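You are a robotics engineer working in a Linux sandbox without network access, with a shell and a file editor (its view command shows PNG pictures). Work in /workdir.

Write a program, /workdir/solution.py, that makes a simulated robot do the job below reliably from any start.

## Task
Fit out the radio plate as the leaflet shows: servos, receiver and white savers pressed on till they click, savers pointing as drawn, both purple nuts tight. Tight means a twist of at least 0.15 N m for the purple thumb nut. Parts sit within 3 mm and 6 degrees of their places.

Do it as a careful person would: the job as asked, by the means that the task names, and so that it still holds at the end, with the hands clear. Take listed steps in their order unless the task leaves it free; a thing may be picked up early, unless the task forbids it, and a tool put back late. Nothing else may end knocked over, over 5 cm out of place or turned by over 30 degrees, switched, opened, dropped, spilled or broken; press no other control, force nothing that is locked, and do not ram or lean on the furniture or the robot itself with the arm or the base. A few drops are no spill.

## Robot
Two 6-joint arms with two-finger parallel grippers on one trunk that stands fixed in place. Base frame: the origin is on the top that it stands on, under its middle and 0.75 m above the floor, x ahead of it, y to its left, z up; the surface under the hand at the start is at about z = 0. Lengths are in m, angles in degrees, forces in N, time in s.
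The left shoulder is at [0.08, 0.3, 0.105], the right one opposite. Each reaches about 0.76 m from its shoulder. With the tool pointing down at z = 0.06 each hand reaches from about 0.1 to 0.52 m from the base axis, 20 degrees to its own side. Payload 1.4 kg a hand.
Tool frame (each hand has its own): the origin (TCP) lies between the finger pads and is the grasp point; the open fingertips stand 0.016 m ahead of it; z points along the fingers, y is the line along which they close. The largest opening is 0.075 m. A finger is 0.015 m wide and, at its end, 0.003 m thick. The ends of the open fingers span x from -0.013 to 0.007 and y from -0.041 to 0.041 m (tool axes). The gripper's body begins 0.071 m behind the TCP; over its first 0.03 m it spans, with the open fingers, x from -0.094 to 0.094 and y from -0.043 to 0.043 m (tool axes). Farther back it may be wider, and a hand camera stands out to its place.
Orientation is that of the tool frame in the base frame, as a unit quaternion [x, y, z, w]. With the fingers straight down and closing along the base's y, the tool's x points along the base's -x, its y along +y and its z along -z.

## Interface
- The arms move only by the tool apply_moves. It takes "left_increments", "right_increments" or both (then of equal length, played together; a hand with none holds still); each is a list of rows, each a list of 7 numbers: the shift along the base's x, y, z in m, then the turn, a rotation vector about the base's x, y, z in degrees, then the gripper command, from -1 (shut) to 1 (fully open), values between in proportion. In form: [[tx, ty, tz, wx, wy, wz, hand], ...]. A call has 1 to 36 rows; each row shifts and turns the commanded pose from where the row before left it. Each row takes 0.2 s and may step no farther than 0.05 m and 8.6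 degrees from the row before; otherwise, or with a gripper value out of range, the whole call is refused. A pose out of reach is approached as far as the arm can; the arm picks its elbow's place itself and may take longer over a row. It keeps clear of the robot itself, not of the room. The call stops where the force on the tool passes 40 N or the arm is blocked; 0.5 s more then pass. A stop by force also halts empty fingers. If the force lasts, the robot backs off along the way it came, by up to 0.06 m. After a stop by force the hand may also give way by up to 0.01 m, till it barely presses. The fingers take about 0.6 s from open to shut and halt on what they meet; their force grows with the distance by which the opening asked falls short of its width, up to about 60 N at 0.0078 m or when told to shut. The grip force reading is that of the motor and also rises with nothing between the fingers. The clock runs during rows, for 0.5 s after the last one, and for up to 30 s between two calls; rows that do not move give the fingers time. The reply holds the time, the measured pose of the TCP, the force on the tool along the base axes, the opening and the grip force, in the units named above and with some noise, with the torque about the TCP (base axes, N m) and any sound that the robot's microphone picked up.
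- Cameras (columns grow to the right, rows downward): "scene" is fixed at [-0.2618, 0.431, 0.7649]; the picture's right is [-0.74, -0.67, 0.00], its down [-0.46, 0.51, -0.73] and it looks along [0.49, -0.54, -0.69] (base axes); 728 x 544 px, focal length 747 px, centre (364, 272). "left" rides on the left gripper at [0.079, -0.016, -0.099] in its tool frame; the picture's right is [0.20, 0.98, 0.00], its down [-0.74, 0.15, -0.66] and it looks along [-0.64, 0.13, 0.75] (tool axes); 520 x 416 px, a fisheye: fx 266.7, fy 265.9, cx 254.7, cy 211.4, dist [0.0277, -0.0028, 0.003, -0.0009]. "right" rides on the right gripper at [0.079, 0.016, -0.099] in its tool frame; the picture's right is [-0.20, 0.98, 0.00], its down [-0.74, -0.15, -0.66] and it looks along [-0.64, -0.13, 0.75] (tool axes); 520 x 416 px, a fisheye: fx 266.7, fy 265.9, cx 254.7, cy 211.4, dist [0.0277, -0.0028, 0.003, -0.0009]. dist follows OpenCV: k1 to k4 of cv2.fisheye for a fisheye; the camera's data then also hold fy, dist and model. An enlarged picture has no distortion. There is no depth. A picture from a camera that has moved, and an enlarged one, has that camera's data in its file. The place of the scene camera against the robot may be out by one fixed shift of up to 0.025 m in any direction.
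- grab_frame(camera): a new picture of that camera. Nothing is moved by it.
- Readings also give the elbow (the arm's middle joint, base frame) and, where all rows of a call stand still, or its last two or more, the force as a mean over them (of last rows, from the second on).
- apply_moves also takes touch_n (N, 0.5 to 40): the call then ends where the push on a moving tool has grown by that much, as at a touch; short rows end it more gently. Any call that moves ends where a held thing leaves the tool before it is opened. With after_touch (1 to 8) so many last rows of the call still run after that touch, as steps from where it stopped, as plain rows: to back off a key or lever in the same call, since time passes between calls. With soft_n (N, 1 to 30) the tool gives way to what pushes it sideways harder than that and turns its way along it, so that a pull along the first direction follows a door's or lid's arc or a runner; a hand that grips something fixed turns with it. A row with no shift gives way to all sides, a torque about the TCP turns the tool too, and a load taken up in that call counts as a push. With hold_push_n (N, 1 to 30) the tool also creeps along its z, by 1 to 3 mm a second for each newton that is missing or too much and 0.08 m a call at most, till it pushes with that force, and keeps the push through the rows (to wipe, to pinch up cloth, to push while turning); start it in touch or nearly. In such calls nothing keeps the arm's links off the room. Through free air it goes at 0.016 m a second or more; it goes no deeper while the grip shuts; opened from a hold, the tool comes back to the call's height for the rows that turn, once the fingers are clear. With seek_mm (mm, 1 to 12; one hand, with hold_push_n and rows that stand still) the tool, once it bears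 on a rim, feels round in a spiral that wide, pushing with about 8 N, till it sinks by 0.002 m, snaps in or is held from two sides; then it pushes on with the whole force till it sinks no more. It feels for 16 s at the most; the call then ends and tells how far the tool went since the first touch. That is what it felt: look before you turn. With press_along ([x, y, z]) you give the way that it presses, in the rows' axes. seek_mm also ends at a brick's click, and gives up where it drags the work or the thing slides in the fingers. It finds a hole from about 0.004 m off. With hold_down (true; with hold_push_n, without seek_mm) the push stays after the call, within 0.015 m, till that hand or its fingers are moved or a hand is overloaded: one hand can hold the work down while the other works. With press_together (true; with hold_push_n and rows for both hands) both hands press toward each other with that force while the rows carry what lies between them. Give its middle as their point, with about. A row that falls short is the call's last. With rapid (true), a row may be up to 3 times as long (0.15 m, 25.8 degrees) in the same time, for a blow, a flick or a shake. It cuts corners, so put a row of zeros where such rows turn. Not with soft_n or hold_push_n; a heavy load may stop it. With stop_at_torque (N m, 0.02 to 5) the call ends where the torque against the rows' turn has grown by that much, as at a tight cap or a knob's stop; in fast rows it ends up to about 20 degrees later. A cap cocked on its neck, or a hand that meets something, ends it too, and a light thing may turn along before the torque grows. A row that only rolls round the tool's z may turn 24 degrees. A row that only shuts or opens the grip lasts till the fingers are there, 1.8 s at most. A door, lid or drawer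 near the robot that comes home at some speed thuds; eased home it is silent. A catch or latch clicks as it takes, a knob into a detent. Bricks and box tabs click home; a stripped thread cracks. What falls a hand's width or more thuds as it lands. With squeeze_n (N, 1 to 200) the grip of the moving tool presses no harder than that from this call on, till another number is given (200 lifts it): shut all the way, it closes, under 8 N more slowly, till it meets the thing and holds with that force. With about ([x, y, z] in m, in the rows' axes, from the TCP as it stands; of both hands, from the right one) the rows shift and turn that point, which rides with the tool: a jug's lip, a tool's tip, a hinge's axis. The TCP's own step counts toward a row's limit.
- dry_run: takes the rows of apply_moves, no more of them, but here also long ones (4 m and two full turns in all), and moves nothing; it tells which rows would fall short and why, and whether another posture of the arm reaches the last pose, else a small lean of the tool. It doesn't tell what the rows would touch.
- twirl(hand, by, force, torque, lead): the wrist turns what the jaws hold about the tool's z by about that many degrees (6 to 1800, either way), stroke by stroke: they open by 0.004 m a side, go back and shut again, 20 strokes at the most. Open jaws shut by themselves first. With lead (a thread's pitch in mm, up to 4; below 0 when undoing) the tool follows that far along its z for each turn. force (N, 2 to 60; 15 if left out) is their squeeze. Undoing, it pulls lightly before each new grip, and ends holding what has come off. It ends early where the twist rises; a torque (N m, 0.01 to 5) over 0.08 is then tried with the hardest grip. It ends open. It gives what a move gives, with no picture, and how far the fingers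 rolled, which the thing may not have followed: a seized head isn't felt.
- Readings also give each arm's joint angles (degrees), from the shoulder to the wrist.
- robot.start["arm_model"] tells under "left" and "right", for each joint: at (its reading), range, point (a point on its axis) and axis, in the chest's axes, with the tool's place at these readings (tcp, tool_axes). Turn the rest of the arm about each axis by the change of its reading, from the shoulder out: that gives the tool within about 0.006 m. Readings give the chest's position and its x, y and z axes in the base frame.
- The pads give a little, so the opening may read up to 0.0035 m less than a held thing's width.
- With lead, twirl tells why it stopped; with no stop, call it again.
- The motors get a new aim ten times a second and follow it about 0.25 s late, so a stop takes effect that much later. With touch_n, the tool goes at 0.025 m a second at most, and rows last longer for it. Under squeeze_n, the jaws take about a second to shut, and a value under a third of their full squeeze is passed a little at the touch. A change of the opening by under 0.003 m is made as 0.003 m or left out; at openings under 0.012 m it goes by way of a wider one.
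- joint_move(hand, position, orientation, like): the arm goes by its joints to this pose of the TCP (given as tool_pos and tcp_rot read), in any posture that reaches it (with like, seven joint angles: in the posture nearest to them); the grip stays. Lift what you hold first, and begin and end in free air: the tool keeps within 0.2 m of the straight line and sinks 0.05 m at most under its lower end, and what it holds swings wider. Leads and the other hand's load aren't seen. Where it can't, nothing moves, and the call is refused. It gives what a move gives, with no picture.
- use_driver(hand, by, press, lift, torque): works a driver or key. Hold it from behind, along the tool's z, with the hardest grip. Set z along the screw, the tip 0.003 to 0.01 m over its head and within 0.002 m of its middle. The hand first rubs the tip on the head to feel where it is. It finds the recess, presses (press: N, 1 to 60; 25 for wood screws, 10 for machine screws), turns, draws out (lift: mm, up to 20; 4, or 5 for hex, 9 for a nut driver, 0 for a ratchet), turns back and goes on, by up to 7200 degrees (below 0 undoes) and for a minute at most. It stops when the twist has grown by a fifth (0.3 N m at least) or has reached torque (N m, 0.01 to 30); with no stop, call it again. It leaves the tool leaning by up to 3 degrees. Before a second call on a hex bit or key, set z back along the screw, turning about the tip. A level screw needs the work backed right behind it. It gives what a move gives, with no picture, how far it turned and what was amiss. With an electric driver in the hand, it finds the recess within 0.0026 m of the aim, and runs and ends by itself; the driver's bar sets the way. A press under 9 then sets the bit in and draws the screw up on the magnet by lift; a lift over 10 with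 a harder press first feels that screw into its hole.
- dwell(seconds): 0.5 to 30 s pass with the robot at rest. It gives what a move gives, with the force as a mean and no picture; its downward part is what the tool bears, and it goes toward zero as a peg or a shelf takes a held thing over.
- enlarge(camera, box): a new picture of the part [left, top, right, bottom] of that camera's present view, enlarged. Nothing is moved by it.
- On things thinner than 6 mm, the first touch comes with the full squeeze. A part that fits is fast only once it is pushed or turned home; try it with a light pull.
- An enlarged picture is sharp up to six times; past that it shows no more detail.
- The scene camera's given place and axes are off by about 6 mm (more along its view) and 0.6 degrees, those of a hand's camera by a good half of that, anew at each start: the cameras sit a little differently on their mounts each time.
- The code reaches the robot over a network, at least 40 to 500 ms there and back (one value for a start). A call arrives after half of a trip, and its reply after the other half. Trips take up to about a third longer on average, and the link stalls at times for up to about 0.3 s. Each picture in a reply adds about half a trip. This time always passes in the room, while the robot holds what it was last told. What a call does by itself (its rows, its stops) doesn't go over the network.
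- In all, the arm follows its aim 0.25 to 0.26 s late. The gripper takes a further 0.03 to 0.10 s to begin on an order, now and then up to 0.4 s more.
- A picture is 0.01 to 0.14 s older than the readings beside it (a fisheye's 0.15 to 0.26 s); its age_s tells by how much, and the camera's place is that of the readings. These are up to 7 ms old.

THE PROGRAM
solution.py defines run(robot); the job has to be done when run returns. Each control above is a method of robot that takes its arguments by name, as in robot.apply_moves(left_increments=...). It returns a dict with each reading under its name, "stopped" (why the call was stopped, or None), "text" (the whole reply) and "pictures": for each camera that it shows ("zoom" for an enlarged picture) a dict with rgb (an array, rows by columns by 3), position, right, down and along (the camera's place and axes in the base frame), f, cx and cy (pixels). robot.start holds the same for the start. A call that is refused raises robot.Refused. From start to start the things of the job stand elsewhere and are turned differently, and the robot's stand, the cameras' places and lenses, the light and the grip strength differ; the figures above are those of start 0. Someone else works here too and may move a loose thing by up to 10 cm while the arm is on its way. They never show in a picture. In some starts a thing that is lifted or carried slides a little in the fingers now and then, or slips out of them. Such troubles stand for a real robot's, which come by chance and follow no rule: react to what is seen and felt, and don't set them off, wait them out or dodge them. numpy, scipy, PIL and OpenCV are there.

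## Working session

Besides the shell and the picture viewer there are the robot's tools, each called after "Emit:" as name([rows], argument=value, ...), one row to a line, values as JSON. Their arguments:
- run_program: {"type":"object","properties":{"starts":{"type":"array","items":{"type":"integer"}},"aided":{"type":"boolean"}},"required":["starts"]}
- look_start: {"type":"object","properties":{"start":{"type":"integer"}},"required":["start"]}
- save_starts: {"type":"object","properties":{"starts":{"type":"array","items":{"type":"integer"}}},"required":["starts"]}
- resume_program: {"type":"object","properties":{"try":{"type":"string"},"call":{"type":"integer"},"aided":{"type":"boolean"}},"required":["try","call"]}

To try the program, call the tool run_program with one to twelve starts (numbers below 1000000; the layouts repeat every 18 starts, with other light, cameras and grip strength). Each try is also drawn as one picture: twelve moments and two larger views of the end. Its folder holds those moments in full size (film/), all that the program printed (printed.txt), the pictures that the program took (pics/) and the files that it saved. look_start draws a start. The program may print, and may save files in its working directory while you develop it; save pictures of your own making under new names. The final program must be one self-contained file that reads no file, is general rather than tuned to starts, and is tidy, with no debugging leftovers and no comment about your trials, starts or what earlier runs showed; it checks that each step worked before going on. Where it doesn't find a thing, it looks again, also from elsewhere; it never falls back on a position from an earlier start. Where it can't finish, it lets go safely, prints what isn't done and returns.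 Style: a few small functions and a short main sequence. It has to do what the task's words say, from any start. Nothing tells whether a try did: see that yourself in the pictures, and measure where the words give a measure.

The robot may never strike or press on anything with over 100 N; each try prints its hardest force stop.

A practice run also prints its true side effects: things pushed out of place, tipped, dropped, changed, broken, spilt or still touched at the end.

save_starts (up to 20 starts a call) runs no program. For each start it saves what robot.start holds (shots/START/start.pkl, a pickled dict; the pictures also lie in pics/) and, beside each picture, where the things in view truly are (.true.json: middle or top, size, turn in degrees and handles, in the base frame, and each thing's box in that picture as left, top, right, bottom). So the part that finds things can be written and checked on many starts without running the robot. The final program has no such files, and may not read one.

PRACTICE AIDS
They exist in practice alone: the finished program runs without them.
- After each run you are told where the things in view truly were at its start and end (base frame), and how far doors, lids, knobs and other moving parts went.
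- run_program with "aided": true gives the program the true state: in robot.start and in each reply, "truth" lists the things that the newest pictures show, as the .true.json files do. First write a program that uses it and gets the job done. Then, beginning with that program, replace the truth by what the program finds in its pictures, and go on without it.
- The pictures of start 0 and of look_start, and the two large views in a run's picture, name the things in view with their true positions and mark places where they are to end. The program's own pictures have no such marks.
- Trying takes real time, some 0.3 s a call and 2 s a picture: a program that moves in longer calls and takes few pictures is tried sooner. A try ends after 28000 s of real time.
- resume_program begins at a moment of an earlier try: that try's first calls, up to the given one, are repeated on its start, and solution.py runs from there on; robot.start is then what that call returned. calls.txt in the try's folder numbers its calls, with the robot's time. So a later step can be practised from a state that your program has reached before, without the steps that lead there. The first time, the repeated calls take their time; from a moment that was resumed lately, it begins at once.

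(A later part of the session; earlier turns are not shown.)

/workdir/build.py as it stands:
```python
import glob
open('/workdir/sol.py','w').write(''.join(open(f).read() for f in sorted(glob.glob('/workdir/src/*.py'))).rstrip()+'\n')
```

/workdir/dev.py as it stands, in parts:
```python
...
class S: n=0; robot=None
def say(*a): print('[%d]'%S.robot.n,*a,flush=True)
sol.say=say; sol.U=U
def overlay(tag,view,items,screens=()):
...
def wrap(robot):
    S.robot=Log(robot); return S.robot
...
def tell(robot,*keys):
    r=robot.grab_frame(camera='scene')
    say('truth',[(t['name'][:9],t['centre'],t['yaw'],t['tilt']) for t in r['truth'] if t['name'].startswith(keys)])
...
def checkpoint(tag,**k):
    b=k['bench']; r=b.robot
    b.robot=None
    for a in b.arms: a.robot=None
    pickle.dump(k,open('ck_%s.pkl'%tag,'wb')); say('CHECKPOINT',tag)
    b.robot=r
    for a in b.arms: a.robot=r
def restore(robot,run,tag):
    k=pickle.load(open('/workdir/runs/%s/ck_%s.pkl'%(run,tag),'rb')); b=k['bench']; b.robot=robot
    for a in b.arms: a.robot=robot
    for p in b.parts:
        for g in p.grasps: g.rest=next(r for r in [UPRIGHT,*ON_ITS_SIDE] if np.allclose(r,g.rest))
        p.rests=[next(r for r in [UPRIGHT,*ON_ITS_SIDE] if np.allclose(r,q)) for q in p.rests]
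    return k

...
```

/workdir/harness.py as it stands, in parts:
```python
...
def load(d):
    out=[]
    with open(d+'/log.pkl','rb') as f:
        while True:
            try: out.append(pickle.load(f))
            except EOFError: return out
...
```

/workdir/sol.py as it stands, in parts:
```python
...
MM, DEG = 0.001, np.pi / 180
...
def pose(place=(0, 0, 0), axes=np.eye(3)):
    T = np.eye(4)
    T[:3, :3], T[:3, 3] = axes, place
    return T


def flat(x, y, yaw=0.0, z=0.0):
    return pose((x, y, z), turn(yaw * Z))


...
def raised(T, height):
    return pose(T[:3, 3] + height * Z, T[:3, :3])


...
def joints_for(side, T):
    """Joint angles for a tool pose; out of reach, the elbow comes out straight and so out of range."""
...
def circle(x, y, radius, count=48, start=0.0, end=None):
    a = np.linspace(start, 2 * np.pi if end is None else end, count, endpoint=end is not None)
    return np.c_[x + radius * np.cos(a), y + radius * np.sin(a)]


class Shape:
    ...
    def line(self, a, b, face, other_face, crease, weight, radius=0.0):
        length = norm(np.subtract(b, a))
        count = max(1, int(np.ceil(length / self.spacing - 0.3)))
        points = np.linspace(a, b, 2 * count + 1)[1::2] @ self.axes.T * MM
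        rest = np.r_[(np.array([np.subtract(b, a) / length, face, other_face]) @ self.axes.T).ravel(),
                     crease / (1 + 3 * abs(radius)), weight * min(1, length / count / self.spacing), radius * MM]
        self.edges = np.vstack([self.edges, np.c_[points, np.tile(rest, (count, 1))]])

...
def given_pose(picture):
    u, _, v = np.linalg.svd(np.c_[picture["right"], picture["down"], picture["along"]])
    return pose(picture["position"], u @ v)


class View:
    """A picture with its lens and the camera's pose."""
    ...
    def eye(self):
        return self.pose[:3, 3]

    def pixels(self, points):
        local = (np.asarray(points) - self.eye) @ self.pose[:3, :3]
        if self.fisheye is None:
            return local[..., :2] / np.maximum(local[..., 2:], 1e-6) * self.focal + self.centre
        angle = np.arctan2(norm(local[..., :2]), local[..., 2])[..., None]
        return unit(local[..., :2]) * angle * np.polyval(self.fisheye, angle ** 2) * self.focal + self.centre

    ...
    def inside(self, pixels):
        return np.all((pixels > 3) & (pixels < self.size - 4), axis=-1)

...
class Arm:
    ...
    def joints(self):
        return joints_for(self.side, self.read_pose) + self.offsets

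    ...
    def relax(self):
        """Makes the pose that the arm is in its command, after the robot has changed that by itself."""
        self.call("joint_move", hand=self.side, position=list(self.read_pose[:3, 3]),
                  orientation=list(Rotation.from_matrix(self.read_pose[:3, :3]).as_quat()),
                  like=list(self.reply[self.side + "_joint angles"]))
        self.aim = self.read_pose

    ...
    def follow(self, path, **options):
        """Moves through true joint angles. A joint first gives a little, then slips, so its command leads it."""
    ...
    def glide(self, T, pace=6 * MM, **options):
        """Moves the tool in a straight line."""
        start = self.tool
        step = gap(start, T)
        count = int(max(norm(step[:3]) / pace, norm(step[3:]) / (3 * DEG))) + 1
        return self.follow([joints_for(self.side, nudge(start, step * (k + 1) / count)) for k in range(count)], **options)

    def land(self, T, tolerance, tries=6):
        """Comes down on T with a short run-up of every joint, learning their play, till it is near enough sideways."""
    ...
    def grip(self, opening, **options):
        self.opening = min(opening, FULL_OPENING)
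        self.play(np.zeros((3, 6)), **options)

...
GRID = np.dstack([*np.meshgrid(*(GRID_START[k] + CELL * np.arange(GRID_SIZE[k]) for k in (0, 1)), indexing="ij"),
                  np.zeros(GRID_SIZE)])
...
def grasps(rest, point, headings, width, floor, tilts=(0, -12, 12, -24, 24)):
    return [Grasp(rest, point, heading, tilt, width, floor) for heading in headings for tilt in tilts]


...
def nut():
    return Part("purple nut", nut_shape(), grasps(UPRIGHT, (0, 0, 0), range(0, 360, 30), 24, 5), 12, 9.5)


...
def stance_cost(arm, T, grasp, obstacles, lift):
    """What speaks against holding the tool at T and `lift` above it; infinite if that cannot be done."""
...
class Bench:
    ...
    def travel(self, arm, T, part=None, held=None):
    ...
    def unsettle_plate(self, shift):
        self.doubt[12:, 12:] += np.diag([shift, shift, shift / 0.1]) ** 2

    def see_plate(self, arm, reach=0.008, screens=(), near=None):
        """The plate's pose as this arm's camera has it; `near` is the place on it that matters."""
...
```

```bash
cd /workdir && cat > src/j_nuts.py <<'E'
# ---------------------------------------------------------------- the nuts

TWIST_LOOSE, TWIST_TIGHT, NOTCH = 0.18, 0.45, 3 * DEG


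def stroke_for(bench, arm, nut, place):
    """The longest run of places, a notch apart, through which the arm can turn a nut clockwise."""
    grasp, obstacles, longest, run, roll = nut.grasps[0], bench.obstacles(nut), [], [], -np.inf
    for angle in np.arange(0, 600 * DEG, NOTCH):
        T = bench.plate @ raised(place, 1.5 * MM) @ flat(0, 0, -angle) @ grasp.pose
        roll, last_roll = joints_for(arm.side, T)[5], roll
        free = abs(roll) < 100 * DEG and stance_cost(arm, T, grasp, obstacles, 0.02) < 4
        run = [] if not free else run * (roll > last_roll) + [place @ flat(0, 0, -angle)]
        longest = max(longest, run, key=len)
    return longest


def wind(arm, poses):
    """Turns the tool through the poses: briskly, but notch by notch while it feels a twist.

    Gives the angle turned, and whether the nut came tight."""
    path, k, easy, hard = [joints_for(arm.side, T) for T in poses], 1, 0, 0
    while k < len(path) and hard < 2:
        if easy < 3:
            arm.follow([path[k]])
            twist = arm.reply[arm.side + "_moment"][2]
            say('twist', k, twist, arm.reply[arm.side + '_contact_force'], '%.1f' % (arm.joints[5] / DEG))
            k, easy, hard = k + 1, (easy + 1) * (twist < TWIST_LOOSE), (hard + 1) * (twist > TWIST_TIGHT)
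        else:
            arm.follow(path[k:k + 4] + path[k + 4:-1:2] + path[-1:], stop_at_torque=0.25)
            k, easy = max(k + 1, np.abs(np.array(path)[:, 5] - arm.joints[5]).argmin() + 2), 0
    return k * NOTCH, hard == 2


def turn_nut(bench, arm, nut):
    """One stroke on a nut that is on its stud."""
    grasp, stroke = nut.grasps[0], stroke_for(bench, arm, nut, nut.place)
    arm.opening = grasp.opening
    bench.travel(arm, raised(bench.plate @ stroke[0] @ grasp.pose, 0.022))
    plate = bench.see_plate(arm, near=nut.place)
    poses = [raised(plate @ place @ grasp.pose, 1.5 * MM) for place in stroke]
    arm.land(poses[0], 1 * MM, 3)
    arm.grip(0)
    result = wind(arm, poses)
    arm.relax()
    arm.grip(grasp.opening)
    arm.glide(raised(arm.tool, 0.022))
    return result
E
python3 build.py; tail -1 runs/027_start12/calls.txt
cat > solution.py <<'E'
import sys; sys.path.insert(0,'/workdir')
from dev import *
def run(robot):
    robot=wrap(robot); k=restore(robot,'027_start12','both'); bench=k['bench']; arm=bench.arms[0]
    bench.doubt[0,:]=bench.doubt[:,0]=0; bench.unsettle_plate(.002)
    nuts=bench.parts[5:7]; total=[2.5*360*DEG,1*360*DEG]; tight=[False,False]
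    for i in range(24):
        j=min((0,1),key=lambda j:(tight[j],total[j]))
        a,tight[j]=turn_nut(bench,arm,nuts[j]); total[j]+=a; say('NUT',j,a/DEG,tight); tell(robot,'purple','yellow','radio')
        if all(tight): break
    checkpoint('tight',bench=bench)
    for j in (0,1): say('AGAIN',turn_nut(bench,arm,nuts[j])); tell(robot,'purple','yellow','radio')
E
```

```text
479 870.7 s apply_moves
```

Emit:
resume_program(try="027_start12", call=479, aided=true)

```text
start 12: the program crashed; ended at 871 s after 0 calls; force stops 0; side effects: none; picture: runs/028_start12/film.png
truly, at the start (base frame, m): radio plate middle [0.187, -0.089, 0.045], turned -114.0 degrees; orange battery pack middle [0.329, -0.06, 0.015], turned 92.0 degrees; yellow battery bar middle [0.343, -0.348, 0.004], turned -99.0 degrees; blue servo middle [0.325, -0.135, 0.01], turned 28.0 degrees; white servo saver middle [0.42, -0.322, 0.006], turned 78.0 degrees; red servo middle [0.32, 0.078, 0.01], turned 41.0 degrees; white servo saver middle [0.182, 0.067, 0.006], turned -138.0 degrees; green receiver middle [0.36, -0.235, 0.009], turned 0.0 degrees; purple thumb nut middle [0.338, 0.006, 0.008], turned 51.0 degrees; purple thumb nut middle [0.489, -0.354, 0.008], turned 131.0 degrees; intake trumpet middle [0.409, 0.273, 0.021], turned -90.0 degrees; intake trumpet middle [0.405, 0.325, 0.021], turned -90.0 degrees; intake trumpet middle [0.405, 0.221, 0.021], turned -90.0 degrees; brass thumb nut middle [0.47, 0.31, 0.008], turned -90.0 degrees; cylinder head middle [0.324, 0.25, 0.017], turned -90.0 degrees; brass thumb nut middle [0.47, 0.245, 0.008], turned -90.0 degrees
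truly, at the end (base frame, m): radio plate middle [0.187, -0.088, 0.045], turned -114.0 degrees; orange battery pack middle [0.16, -0.149, 0.058], turned -115.0 degrees; yellow battery bar middle [0.159, -0.148, 0.076], turned -114.0 degrees; blue servo middle [0.217, -0.021, 0.038], turned -115.0 degrees; white servo saver middle [0.201, -0.013, 0.062], turned -115.0 degrees; red servo middle [0.199, -0.061, 0.038], turned -115.0 degrees; white servo saver middle [0.182, -0.054, 0.062], turned -114.0 degrees; green receiver middle [0.181, -0.101, 0.052], turned -115.0 degrees; purple thumb nut middle [0.191, -0.163, 0.09], turned 60.0 degrees; purple thumb nut middle [0.127, -0.134, 0.091], turned 63.0 degrees; intake trumpet middle [0.409, 0.273, 0.021], turned -90.0 degrees; intake trumpet middle [0.405, 0.325, 0.021], turned -90.0 degrees; intake trumpet middle [0.405, 0.221, 0.021], turned -90.0 degrees; brass thumb nut middle [0.47, 0.31, 0.008], turned -90.0 degrees; cylinder head middle [0.324, 0.25, 0.017], turned -90.0 degrees; brass thumb nut middle [0.47, 0.245, 0.008], turned -90.0 degrees
Traceback (most recent call last):
  File "solution.py", line 9, in run
    a,tight[j]=turn_nut(bench,arm,nuts[j]); total[j]+=a; say('NUT',j,a/DEG,tight); tell(robot,'purple','yellow','radio')
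               ~~~~~~~~^^^^^^^^^^^^^^^^^^^
  File "/workdir/sol.py", line 1064, in turn_nut
    grasp, stroke = nut.grasps[0], stroke_for(bench, arm, nut, nut.place)
                                   ~~~~~~~~~~^^^^^^^^^^^^^^^^^^^^^^^^^^^^
  File "/workdir/sol.py", line 1040, in stroke_for
    run = [] if not free else run * (roll > last_roll) + [place @ flat(0, 0, -angle)]
                              ~~~~^~~~~~~~~~~~~~~~~~~~
TypeError: can't multiply sequence by non-int of type 'numpy.bool'
```

```bash
cd /workdir && grep -v see_ runs/028_start12/printed.txt | sed -e 's/purple th//g; s/yellow ba//; s/radio pla//; s/the commanded pose.*//' | awk '/twist/{printf "%s:%s ",$3,$4; next}{print}' | cut -c1-420
```

```text
Traceback (most recent call last):
  File "solution.py", line 9, in run
    a,tight[j]=turn_nut(bench,arm,nuts[j]); total[j]+=a; say('NUT',j,a/DEG,tight); tell(robot,'purple','yellow','radio')
               ~~~~~~~~^^^^^^^^^^^^^^^^^^^
  File "/workdir/sol.py", line 1064, in turn_nut
    grasp, stroke = nut.grasps[0], stroke_for(bench, arm, nut, nut.place)
                                   ~~~~~~~~~~^^^^^^^^^^^^^^^^^^^^^^^^^^^^
  File "/workdir/sol.py", line 1040, in stroke_for
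    run = [] if not free else run * (roll > last_roll) + [place @ flat(0, 0, -angle)]
                              ~~~~^~~~~~~~~~~~~~~~~~~~
TypeError: can't multiply sequence by non-int of type 'numpy.bool'
```

```bash
cd /workdir && sed -i 's/run = \[\] if not free else run \* (roll > last_roll) + \[place @ flat(0, 0, -angle)\]/run = (run if roll > last_roll else []) + [place @ flat(0, 0, -angle)] if free else []/' src/j_nuts.py && python3 build.py
cat > tmp/show.sh <<'E'
grep -v see_ /workdir/runs/$1/printed.txt | sed -e 's/purple th//g; s/yellow ba//; s/radio pla//; s/the commanded pose.*//' | awk '/twist/{printf "%s:%s ",$3,$4; next}{print}' | cut -c1-${2:-420}
E
chmod +x tmp/show.sh
python3 - <<'E'
s=open('/workdir/dev.py').read()
s=s.replace("def say(*a): print('[%d]'%S.robot.n,*a,flush=True)","def say(*a):\n    with open('log.txt','a') as f: print('[%d]'%S.robot.n,*a,file=f)")
open('/workdir/dev.py','w').write(s)
E
sed -i 's/printed.txt/log.txt/' tmp/show.sh
```

```text
(no output)
```

Emit:
resume_program(try="027_start12", call=479, aided=true)

```text
start 12: the program ran to its end; ended at 1399 s after 232 calls; force stops 0; side effects: none; picture: runs/029_start12/film.png
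truly, at the start (base frame, m): radio plate middle [0.187, -0.089, 0.045], turned -114.0 degrees; orange battery pack middle [0.329, -0.06, 0.015], turned 92.0 degrees; yellow battery bar middle [0.343, -0.348, 0.004], turned -99.0 degrees; blue servo middle [0.325, -0.135, 0.01], turned 28.0 degrees; white servo saver middle [0.42, -0.322, 0.006], turned 78.0 degrees; red servo middle [0.32, 0.078, 0.01], turned 41.0 degrees; white servo saver middle [0.182, 0.067, 0.006], turned -138.0 degrees; green receiver middle [0.36, -0.235, 0.009], turned 0.0 degrees; purple thumb nut middle [0.338, 0.006, 0.008], turned 51.0 degrees; purple thumb nut middle [0.489, -0.354, 0.008], turned 131.0 degrees; intake trumpet middle [0.409, 0.273, 0.021], turned -90.0 degrees; intake trumpet middle [0.405, 0.325, 0.021], turned -90.0 degrees; intake trumpet middle [0.405, 0.221, 0.021], turned -90.0 degrees; brass thumb nut middle [0.47, 0.31, 0.008], turned -90.0 degrees; cylinder head middle [0.324, 0.25, 0.017], turned -90.0 degrees; brass thumb nut middle [0.47, 0.245, 0.008], turned -90.0 degrees
truly, at the end (base frame, m): radio plate middle [0.184, -0.088, 0.045], turned -115.0 degrees; orange battery pack middle [0.156, -0.148, 0.057], turned -115.0 degrees; yellow battery bar middle [0.156, -0.148, 0.076], turned -115.0 degrees; blue servo middle [0.215, -0.02, 0.038], turned -115.0 degrees; white servo saver middle [0.198, -0.013, 0.062], turned -115.0 degrees; red servo middle [0.196, -0.06, 0.038], turned -115.0 degrees; white servo saver middle [0.18, -0.053, 0.062], turned -115.0 degrees; green receiver middle [0.178, -0.1, 0.052], turned -115.0 degrees; purple thumb nut middle [0.188, -0.162, 0.087], turned -80.0 degrees; purple thumb nut middle [0.124, -0.133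, 0.087], turned 121.0 degrees; intake trumpet middle [0.409, 0.273, 0.021], turned -90.0 degrees; intake trumpet middle [0.405, 0.325, 0.021], turned -90.0 degrees; intake trumpet middle [0.405, 0.221, 0.021], turned -90.0 degrees; brass thumb nut middle [0.47, 0.31, 0.008], turned -90.0 degrees; cylinder head middle [0.324, 0.25, 0.017], turned -90.0 degrees; brass thumb nut middle [0.47, 0.245, 0.008], turned -90.0 degrees
```

```bash
cd /workdir && tmp/show.sh 029_start12
```

```text
1:0.02 2:0.08 3:0.07 [13] NUT 1 228.0 [False, False]
[14] truth [('', [0.187, -0.088, 0.045], -114.0, 0), ('', [0.159, -0.148, 0.076], -114.0, 0), ('', [0.191, -0.163, 0.09], 60.0, 0), ('', [0.127, -0.134, 0.091], -161.0, 0)]
1:0.06 2:0.07 3:0.06 [27] NUT 1 228.0 [False, False]
[28] truth [('', [0.186, -0.088, 0.045], -114.0, 0), ('', [0.159, -0.148, 0.076], -114.0, 0), ('', [0.191, -0.163, 0.09], 60.0, 0), ('', [0.127, -0.134, 0.09], -20.0, 0)]
1:0.07 2:0.05 3:0.07 [41] NUT 1 228.0 [False, False]
[42] truth [('', [0.185, -0.089, 0.045], -114.0, 0), ('', [0.159, -0.149, 0.076], -114.0, 0), ('', [0.191, -0.163, 0.09], 60.0, 0), ('', [0.127, -0.135, 0.09], 118.0, 0)]
1:0.06 2:0.03 3:0.06 [55] NUT 0 228.0 [False, False]
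[56] truth [('', [0.186, -0.089, 0.045], -114.0, 0), ('', [0.16, -0.149, 0.076], -113.0, 0), ('', [0.191, -0.163, 0.09], -159.0, 0), ('', [0.127, -0.135, 0.09], 118.0, 0)]
1:0.06 2:0.07 3:0.08 [69] NUT 1 228.0 [False, False]
[70] truth [('', [0.186, -0.089, 0.045], -114.0, 0), ('', [0.159, -0.149, 0.076], -113.0, 0), ('', [0.191, -0.163, 0.09], -159.0, 0), ('', [0.127, -0.135, 0.089], -104.0, 0)]
1:0.07 2:0.08 3:0.08 [83] NUT 0 228.0 [False, False]
[84] truth [('', [0.186, -0.089, 0.045], -114.0, 0), ('', [0.159, -0.149, 0.076], -113.0, 0), ('', [0.191, -0.163, 0.089], -21.0, 0), ('', [0.127, -0.135, 0.089], -104.0, 0)]
1:0.09 2:0.06 3:0.07 [97] NUT 1 228.0 [False, False]
[98] truth [('', [0.185, -0.089, 0.045], -113.0, 0), ('', [0.159, -0.149, 0.076], -113.0, 0), ('', [0.191, -0.163, 0.089], -20.0, 0), ('', [0.126, -0.135, 0.089], 35.0, 0)]
1:0.08 2:0.07 3:0.1 [111] NUT 0 228.0 [False, False]
[112] truth [('', [0.185, -0.089, 0.045], -113.0, 0), ('', [0.16, -0.149, 0.076], -113.0, 0), ('', [0.192, -0.163, 0.089], 117.0, 0), ('', [0.127, -0.136, 0.089], 35.0, 0)]
1:0.1 2:0.08 3:0.08 [125] NUT 1 228.0 [False, False]
[126] truth [('', [0.185, -0.089, 0.045], -113.0, 0), ('', [0.16, -0.149, 0.076], -113.0, 0), ('', [0.192, -0.163, 0.089], 117.0, 0), ('', [0.127, -0.136, 0.088], 172.0, 0)]
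1:0.05 2:0.08 3:0.07 [140] NUT 0 228.0 [False, False]
[141] truth [('', [0.186, -0.089, 0.045], -113.0, 0), ('', [0.16, -0.15, 0.076], -113.0, 0), ('', [0.192, -0.164, 0.088], -105.0, 0), ('', [0.128, -0.136, 0.088], 172.0, 0)]
1:0.04 2:0.07 3:0.09 [155] NUT 1 228.0 [False, False]
[156] truth [('', [0.185, -0.089, 0.045], -113.0, 0), ('', [0.16, -0.149, 0.076], -113.0, 0), ('', [0.192, -0.163, 0.088], -105.0, 0), ('', [0.127, -0.136, 0.088], -49.0, 0)]
1:0.08 2:0.08 3:0.08 [169] NUT 0 228.0 [False, False]
[170] truth [('', [0.186, -0.089, 0.045], -113.0, 0), ('', [0.16, -0.15, 0.076], -113.0, 0), ('', [0.192, -0.163, 0.088], 33.0, 0), ('', [0.128, -0.136, 0.088], -49.0, 0)]
1:0.09 2:0.07 3:0.1 [179]   >> apply_moves stopped in row 31 (right hand): the torque grew by the amount asked; 
60:0.42 61:0.44 62:0.47 63:0.52 [187] NUT 1 192.0 [False, True]
[188] truth [('', [0.185, -0.089, 0.045], -113.0, 0), ('', [0.159, -0.149, 0.076], -113.0, 0), ('', [0.191, -0.163, 0.088], 33.0, 0), ('', [0.127, -0.136, 0.087], 126.0, 0)]
1:0.12 2:0.12 3:0.08 [197]   >> apply_moves stopped in row 19 (right hand): the torque grew by the amount asked; 
34:0.38 35:0.44 36:0.46 37:0.43 38:0.48 39:0.54 [207] NUT 0 120.00000000000001 [True, True]
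[208] truth [('', [0.184, -0.088, 0.045], -114.0, 0), ('', [0.157, -0.148, 0.076], -114.0, 0), ('', [0.189, -0.163, 0.087], -75.0, 0), ('', [0.125, -0.134, 0.087], 125.0, 0)]
[208] CHECKPOINT tight
1:0.36 2:0.53 3:0.55 [218] AGAIN (0.20943951023931956, True)
[219] truth [('', [0.184, -0.088, 0.045], -114.0, 0), ('', [0.157, -0.148, 0.076], -114.0, 0), ('', [0.189, -0.163, 0.087], -80.0, 0), ('', [0.125, -0.134, 0.087], 125.0, 0)]
1:0.35 2:0.59 3:0.66 [231] AGAIN (0.20943951023931956, True)
[232] truth [('', [0.184, -0.088, 0.045], -115.0, 0), ('', [0.156, -0.148, 0.076], -115.0, 0), ('', [0.188, -0.162, 0.087], -80.0, 0), ('', [0.124, -0.133, 0.087], 121.0, 0)]
```

```bash
cd /workdir
cat > tmp/wood.py <<'E'
from sol import *
import pickle,sys
from PIL import Image
tiles=[]
cam=sys.argv[1]
for s in range(18):
    st=pickle.load(open(f'shots/{s}/start.pkl','rb')); p=st['pictures'][cam]; v=View(p,given_pose(p))
    px=v.pixels(GRID); ok=v.inside(px)&((GRID-v.eye)@v.pose[:3,2]>0)
    core=ok&(abs(GRID[...,0]-.25)<.15)&(abs(GRID[...,1]+(.1 if cam=='scene' else -v.eye[1]))<.2)
    t=cv2.GaussianBlur(v.tones,(0,0),1); c=t[...,1]+1j*t[...,2]
    i=px[core].astype(int); ref=np.median(t[i[:,1],i[:,0]],0); r=c/(ref[1]+1j*ref[2])
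    print(s,ref.round(1),end=' ')
    m=(abs(np.angle(r))<14*DEG)&(abs(r)>.68)&(abs(r)<1.4)
    img=v.rgb.copy(); img[m]=img[m]*[.3,1,1]
    tiles.append(cv2.resize(img,(364,272),interpolation=cv2.INTER_AREA))
tiles+= [tiles[0]*0]*2
Image.fromarray(np.vstack([np.hstack(tiles[i:i+4]) for i in range(0,20,4)])).save('tmp/w.png')
E
./py tmp/wood.py scene
```

```text
0 [12.7  1.7 -3.6] 1 [12.5  1.4 -2.8] 2 [11.5  1.7 -3.4] 3 [13.3  1.8 -3.5] 4 [13.3  1.6 -3.6] 5 [11.5  2.  -3.7] 6 [12.4  2.2 -3.8] 7 [12.4  1.5 -3. ] 8 [14.2  1.4 -2.4] 9 [13.7  1.8 -3.4] 10 [12.2  1.5 -3.1] 11 [11.6  1.5 -3.4] 12 [12.3  1.2 -2.5] 13 [12.7  2.  -4. ] 14 [13.8  1.9 -3.5] 15 [12.5  2.2 -4. ] 16 [12.   2.3 -4.3] 17 [11.9  2.1 -3.8] 
```

View /workdir/tmp/w.png

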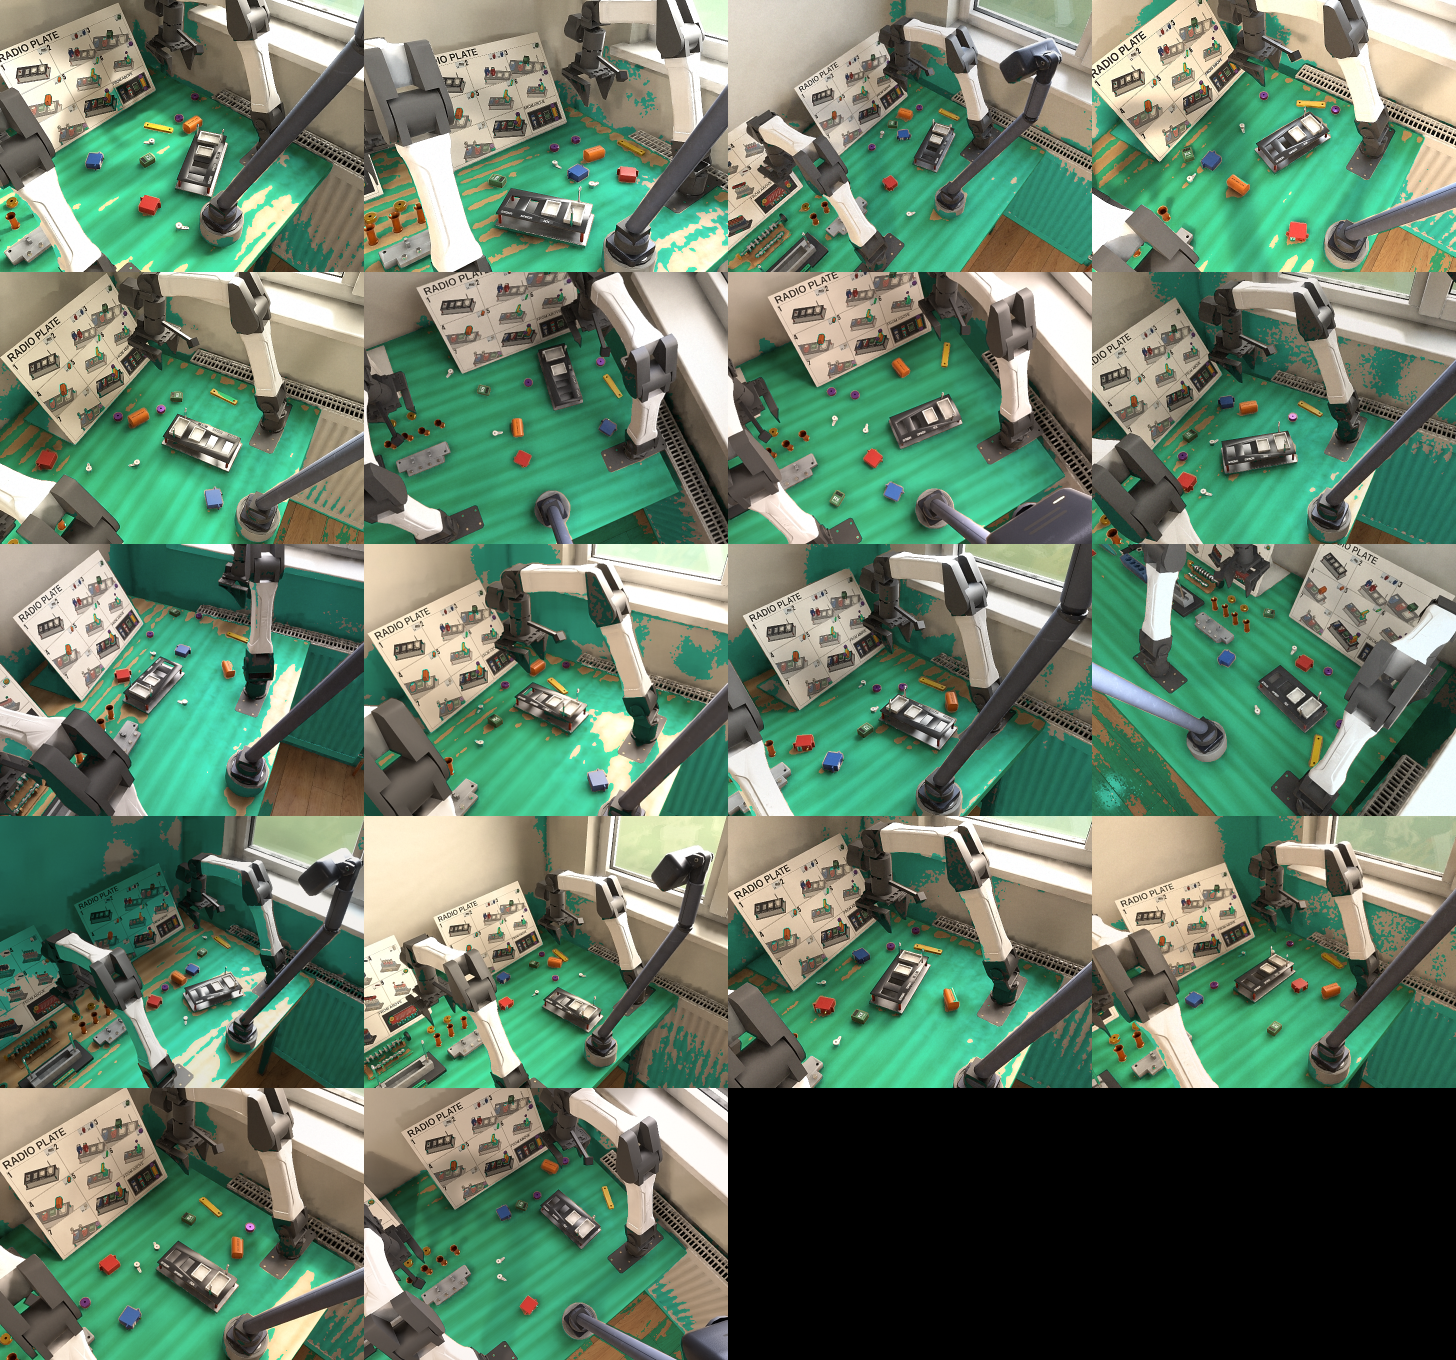

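```bash
cd /workdir && cat > tmp/wood2.py <<'E'
from sol import *
import pickle,sys
from PIL import Image
tiles=[]
for s in range(18):
    st=pickle.load(open(f'shots/{s}/start.pkl','rb')); p=st['pictures']['scene']; v=View(p,given_pose(p))
    px=v.pixels(GRID); ok=v.inside(px)
    core=ok&(abs(GRID[...,0]-.25)<.17)&(abs(GRID[...,1]+.1)<.27); far=ok&((GRID[...,0]>.62)|((GRID[...,1]<-.7)&(GRID[...,0]>.1)))
    t=cv2.GaussianBlur(v.tones,(0,0),1); c=t[...,1]+1j*t[...,2]
    img=np.zeros((150,200,3),np.float32)
    for ch,m in((1,core),(0,far)):
        i=px[m].astype(int); cc=c[i[:,1],i[:,0]]; L=t[i[:,1],i[:,0],0]; k=abs(np.angle(cc)+62*DEG)<20*DEG
        h=np.histogram2d(abs(cc[k]),L[k],(150,200),((0,7.5),(4,17)))[0][::-1]; img[...,ch]=255*h/(h+3)
    img=img.astype(np.uint8)
    for y in range(1,8): img[150-y*20,:,2]=200
    for x in (8,12,16): img[:,int((x-4)/13*200),2]=200
    cv2.putText(img,str(s),(3,15),0,.5,(255,255,255)); tiles.append(img)
Image.fromarray(np.vstack([np.hstack(tiles[i:i+6]) for i in range(0,18,6)])).save('tmp/w.png')
E
./py tmp/wood2.py
```

```text
(no output)
```

View /workdir/tmp/w.png

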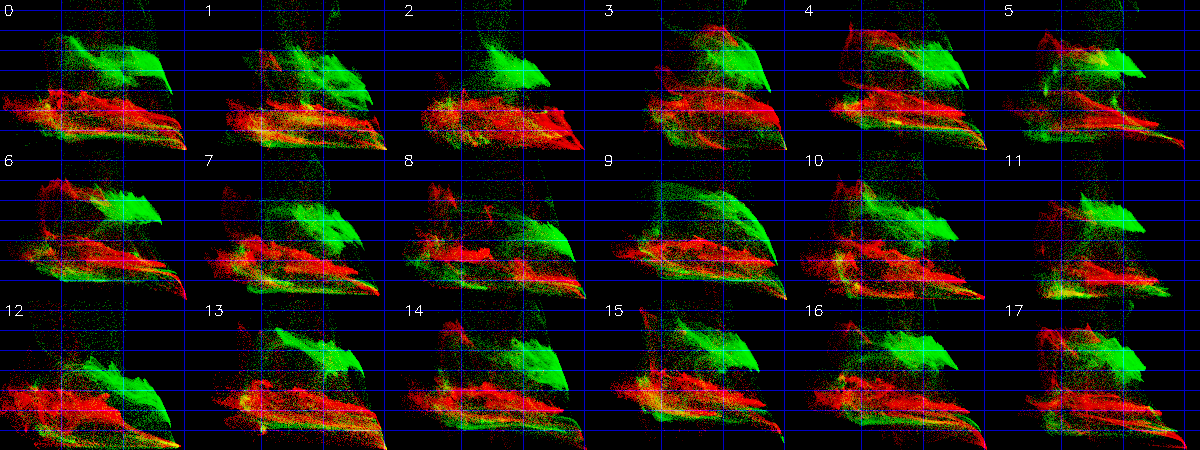

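```bash
cd /workdir && python3 - <<'E'
s=open('tmp/wood.py').read()
s=s.replace("c=t[...,1]+1j*t[...,2]","c=(t[...,1]+1j*t[...,2])/(16.4-t[...,0].clip(8))**.42")
s=s.replace("ref=np.median(t[i[:,1],i[:,0]],0); r=c/(ref[1]+1j*ref[2])","cc=c[i[:,1],i[:,0]]; cc=cc[abs(np.angle(cc)+62*DEG)<20*DEG]; ref=np.percentile(abs(cc),60)*np.exp(1j*np.median(np.angle(cc))); r=c/ref")
s=s.replace("print(s,ref.round(1),end=' ')","print(s,round(abs(ref),2),round(np.angle(ref)/DEG),end='; ')").replace("(abs(r)>.68)&(abs(r)<1.4)","(abs(r)>.7)&(abs(r)<1.45)")
s=s.replace("(364,272)","(300,224)")
open('tmp/wood.py','w').write(s)
E
./py tmp/wood.py scene
```

```text
0 2.66 -65; 1 2.17 -64; 2 2.11 -63; 3 2.75 -63; 4 2.62 -66; 5 2.28 -62; 6 2.69 -60; 7 2.08 -64; 8 2.24 -60; 9 2.72 -62; 10 2.09 -65; 11 2.1 -66; 12 1.79 -65; 13 2.7 -63; 14 2.81 -61; 15 2.85 -62; 16 2.75 -62; 17 2.47 -60; 
```

View /workdir/tmp/w.png

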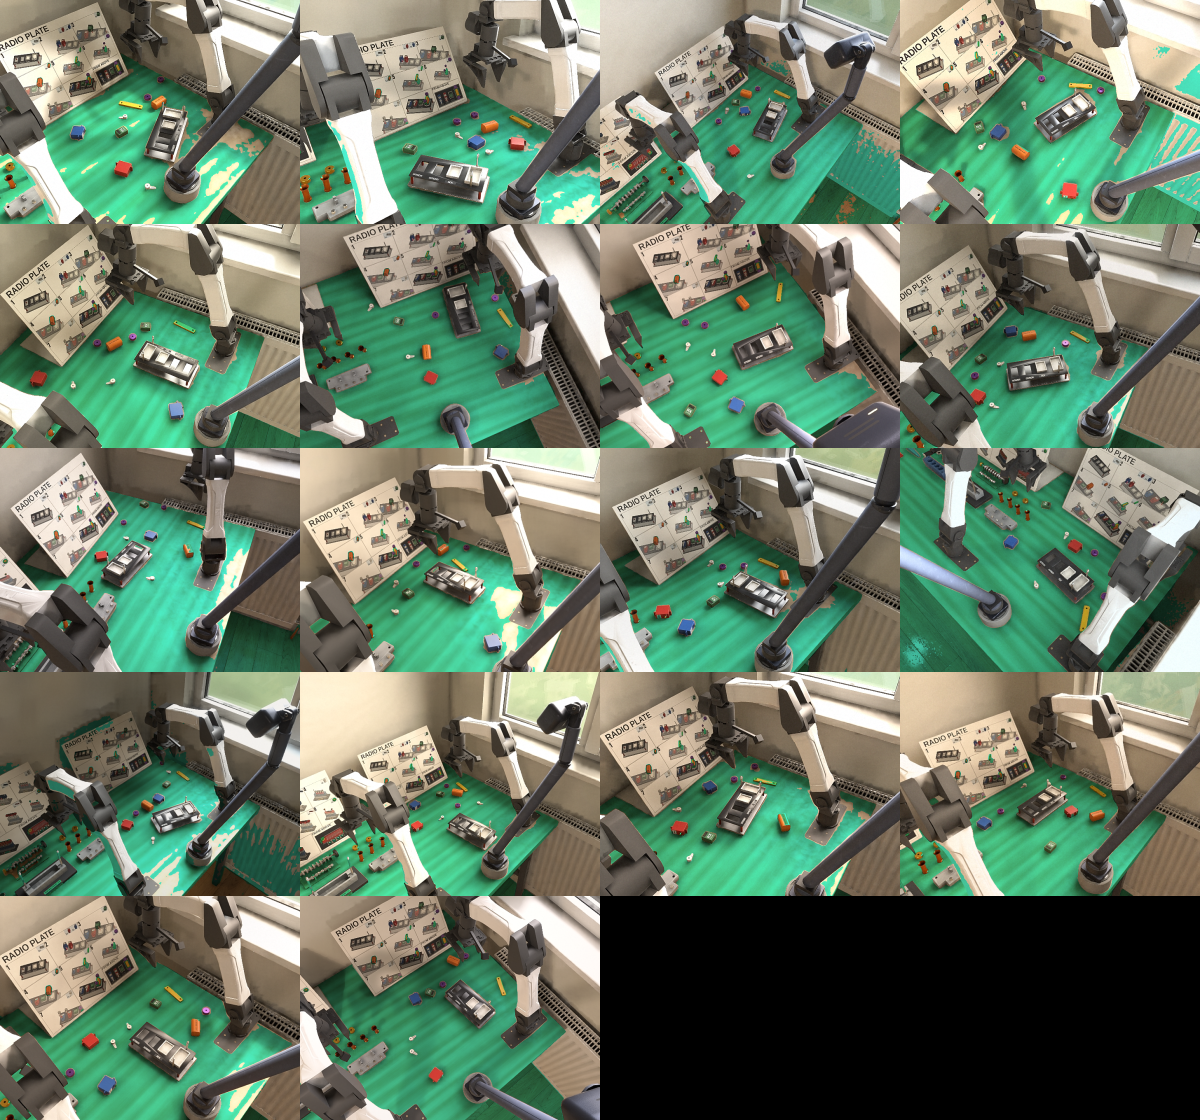

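```bash
cd /workdir && sed -i 's/(abs(r)<1.45)/(abs(r)<1.45+(t[...,0]-13.5).clip(0)*.5)/; s/(300,224)/(260,208)/' tmp/wood.py && ./py tmp/wood.py right
```

```text
0 2.57 -64; 1 2.26 -63; 2 2.81 -63; 3 2.54 -64; 4 3.02 -62; 5 1.39 -64; 6 2.41 -61; 7 2.5 -67; 8 2.22 -62; 9 2.51 -64; 10 2.11 -64; 11 2.59 -62; 12 1.88 -64; 13 2.36 -70; 14 2.39 -62; 15 2.59 -65; 16 2.8 -61; 17 2.65 -61; 
```

View /workdir/tmp/w.png

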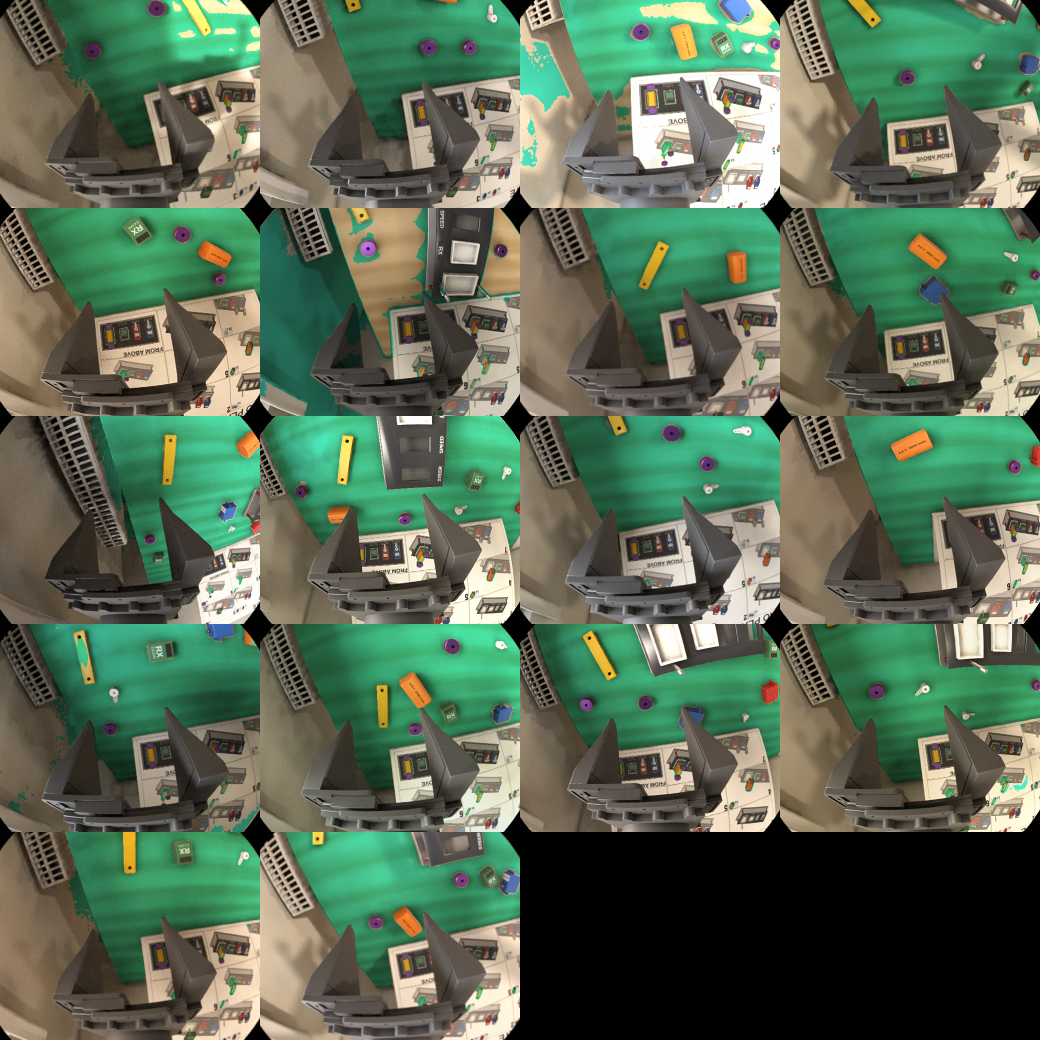

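```bash
cd /workdir && cat > tmp/col.py <<'E'
from sol import *
import pickle,sys,json
from PIL import Image
col={'orange':(255,130,0),'yellow':(255,255,0),'blue':(0,100,255),'red':(255,0,0),'green':(0,255,0),'purple':(200,0,255),'white':(255,255,255),'intake':(0,255,255),'brass':(128,128,0)}
img=np.zeros((700,700,3),np.uint8); S=22
for k in range(1,16): cv2.circle(img,(250,300),k*S,(40,40,40) if k%5 else (90,90,90))
for a in range(0,360,30): cv2.line(img,(250,300),(int(250+600*np.cos(a*DEG)),int(300-600*np.sin(a*DEG))),(50,50,50))
for s in range(18):
    st=pickle.load(open(f'shots/{s}/start.pkl','rb'))
    for cam in('scene','right','left'):
        p=st['pictures'][cam]; v=View(p,given_pose(p)); t=v.tones
        for th in json.load(open(f'shots/{s}/pics/000_{cam}.true.json'))['things']:
            k=th['name'].split()[0]
            if k in col and 'box' in th:
                l,u,r,b=th['box']; w,h=r-l,b-u; q=t[u+int(h*.42):b-int(h*.42)+1,l+int(w*.42):r-int(w*.42)+1].reshape(-1,3)
                if k in('purple','brass'): q=t[u+h//4:b-h//4,l+w//4:r-w//4].reshape(-1,3)
                if len(q): m=np.median(q,0); cv2.circle(img,(int(250+m[1]*S),int(300-m[2]*S)),3,col[k],-1 if cam=='scene' else 1)
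Image.fromarray(img).save('tmp/w.png')
E
./py tmp/col.py
```

```text
(no output)
```

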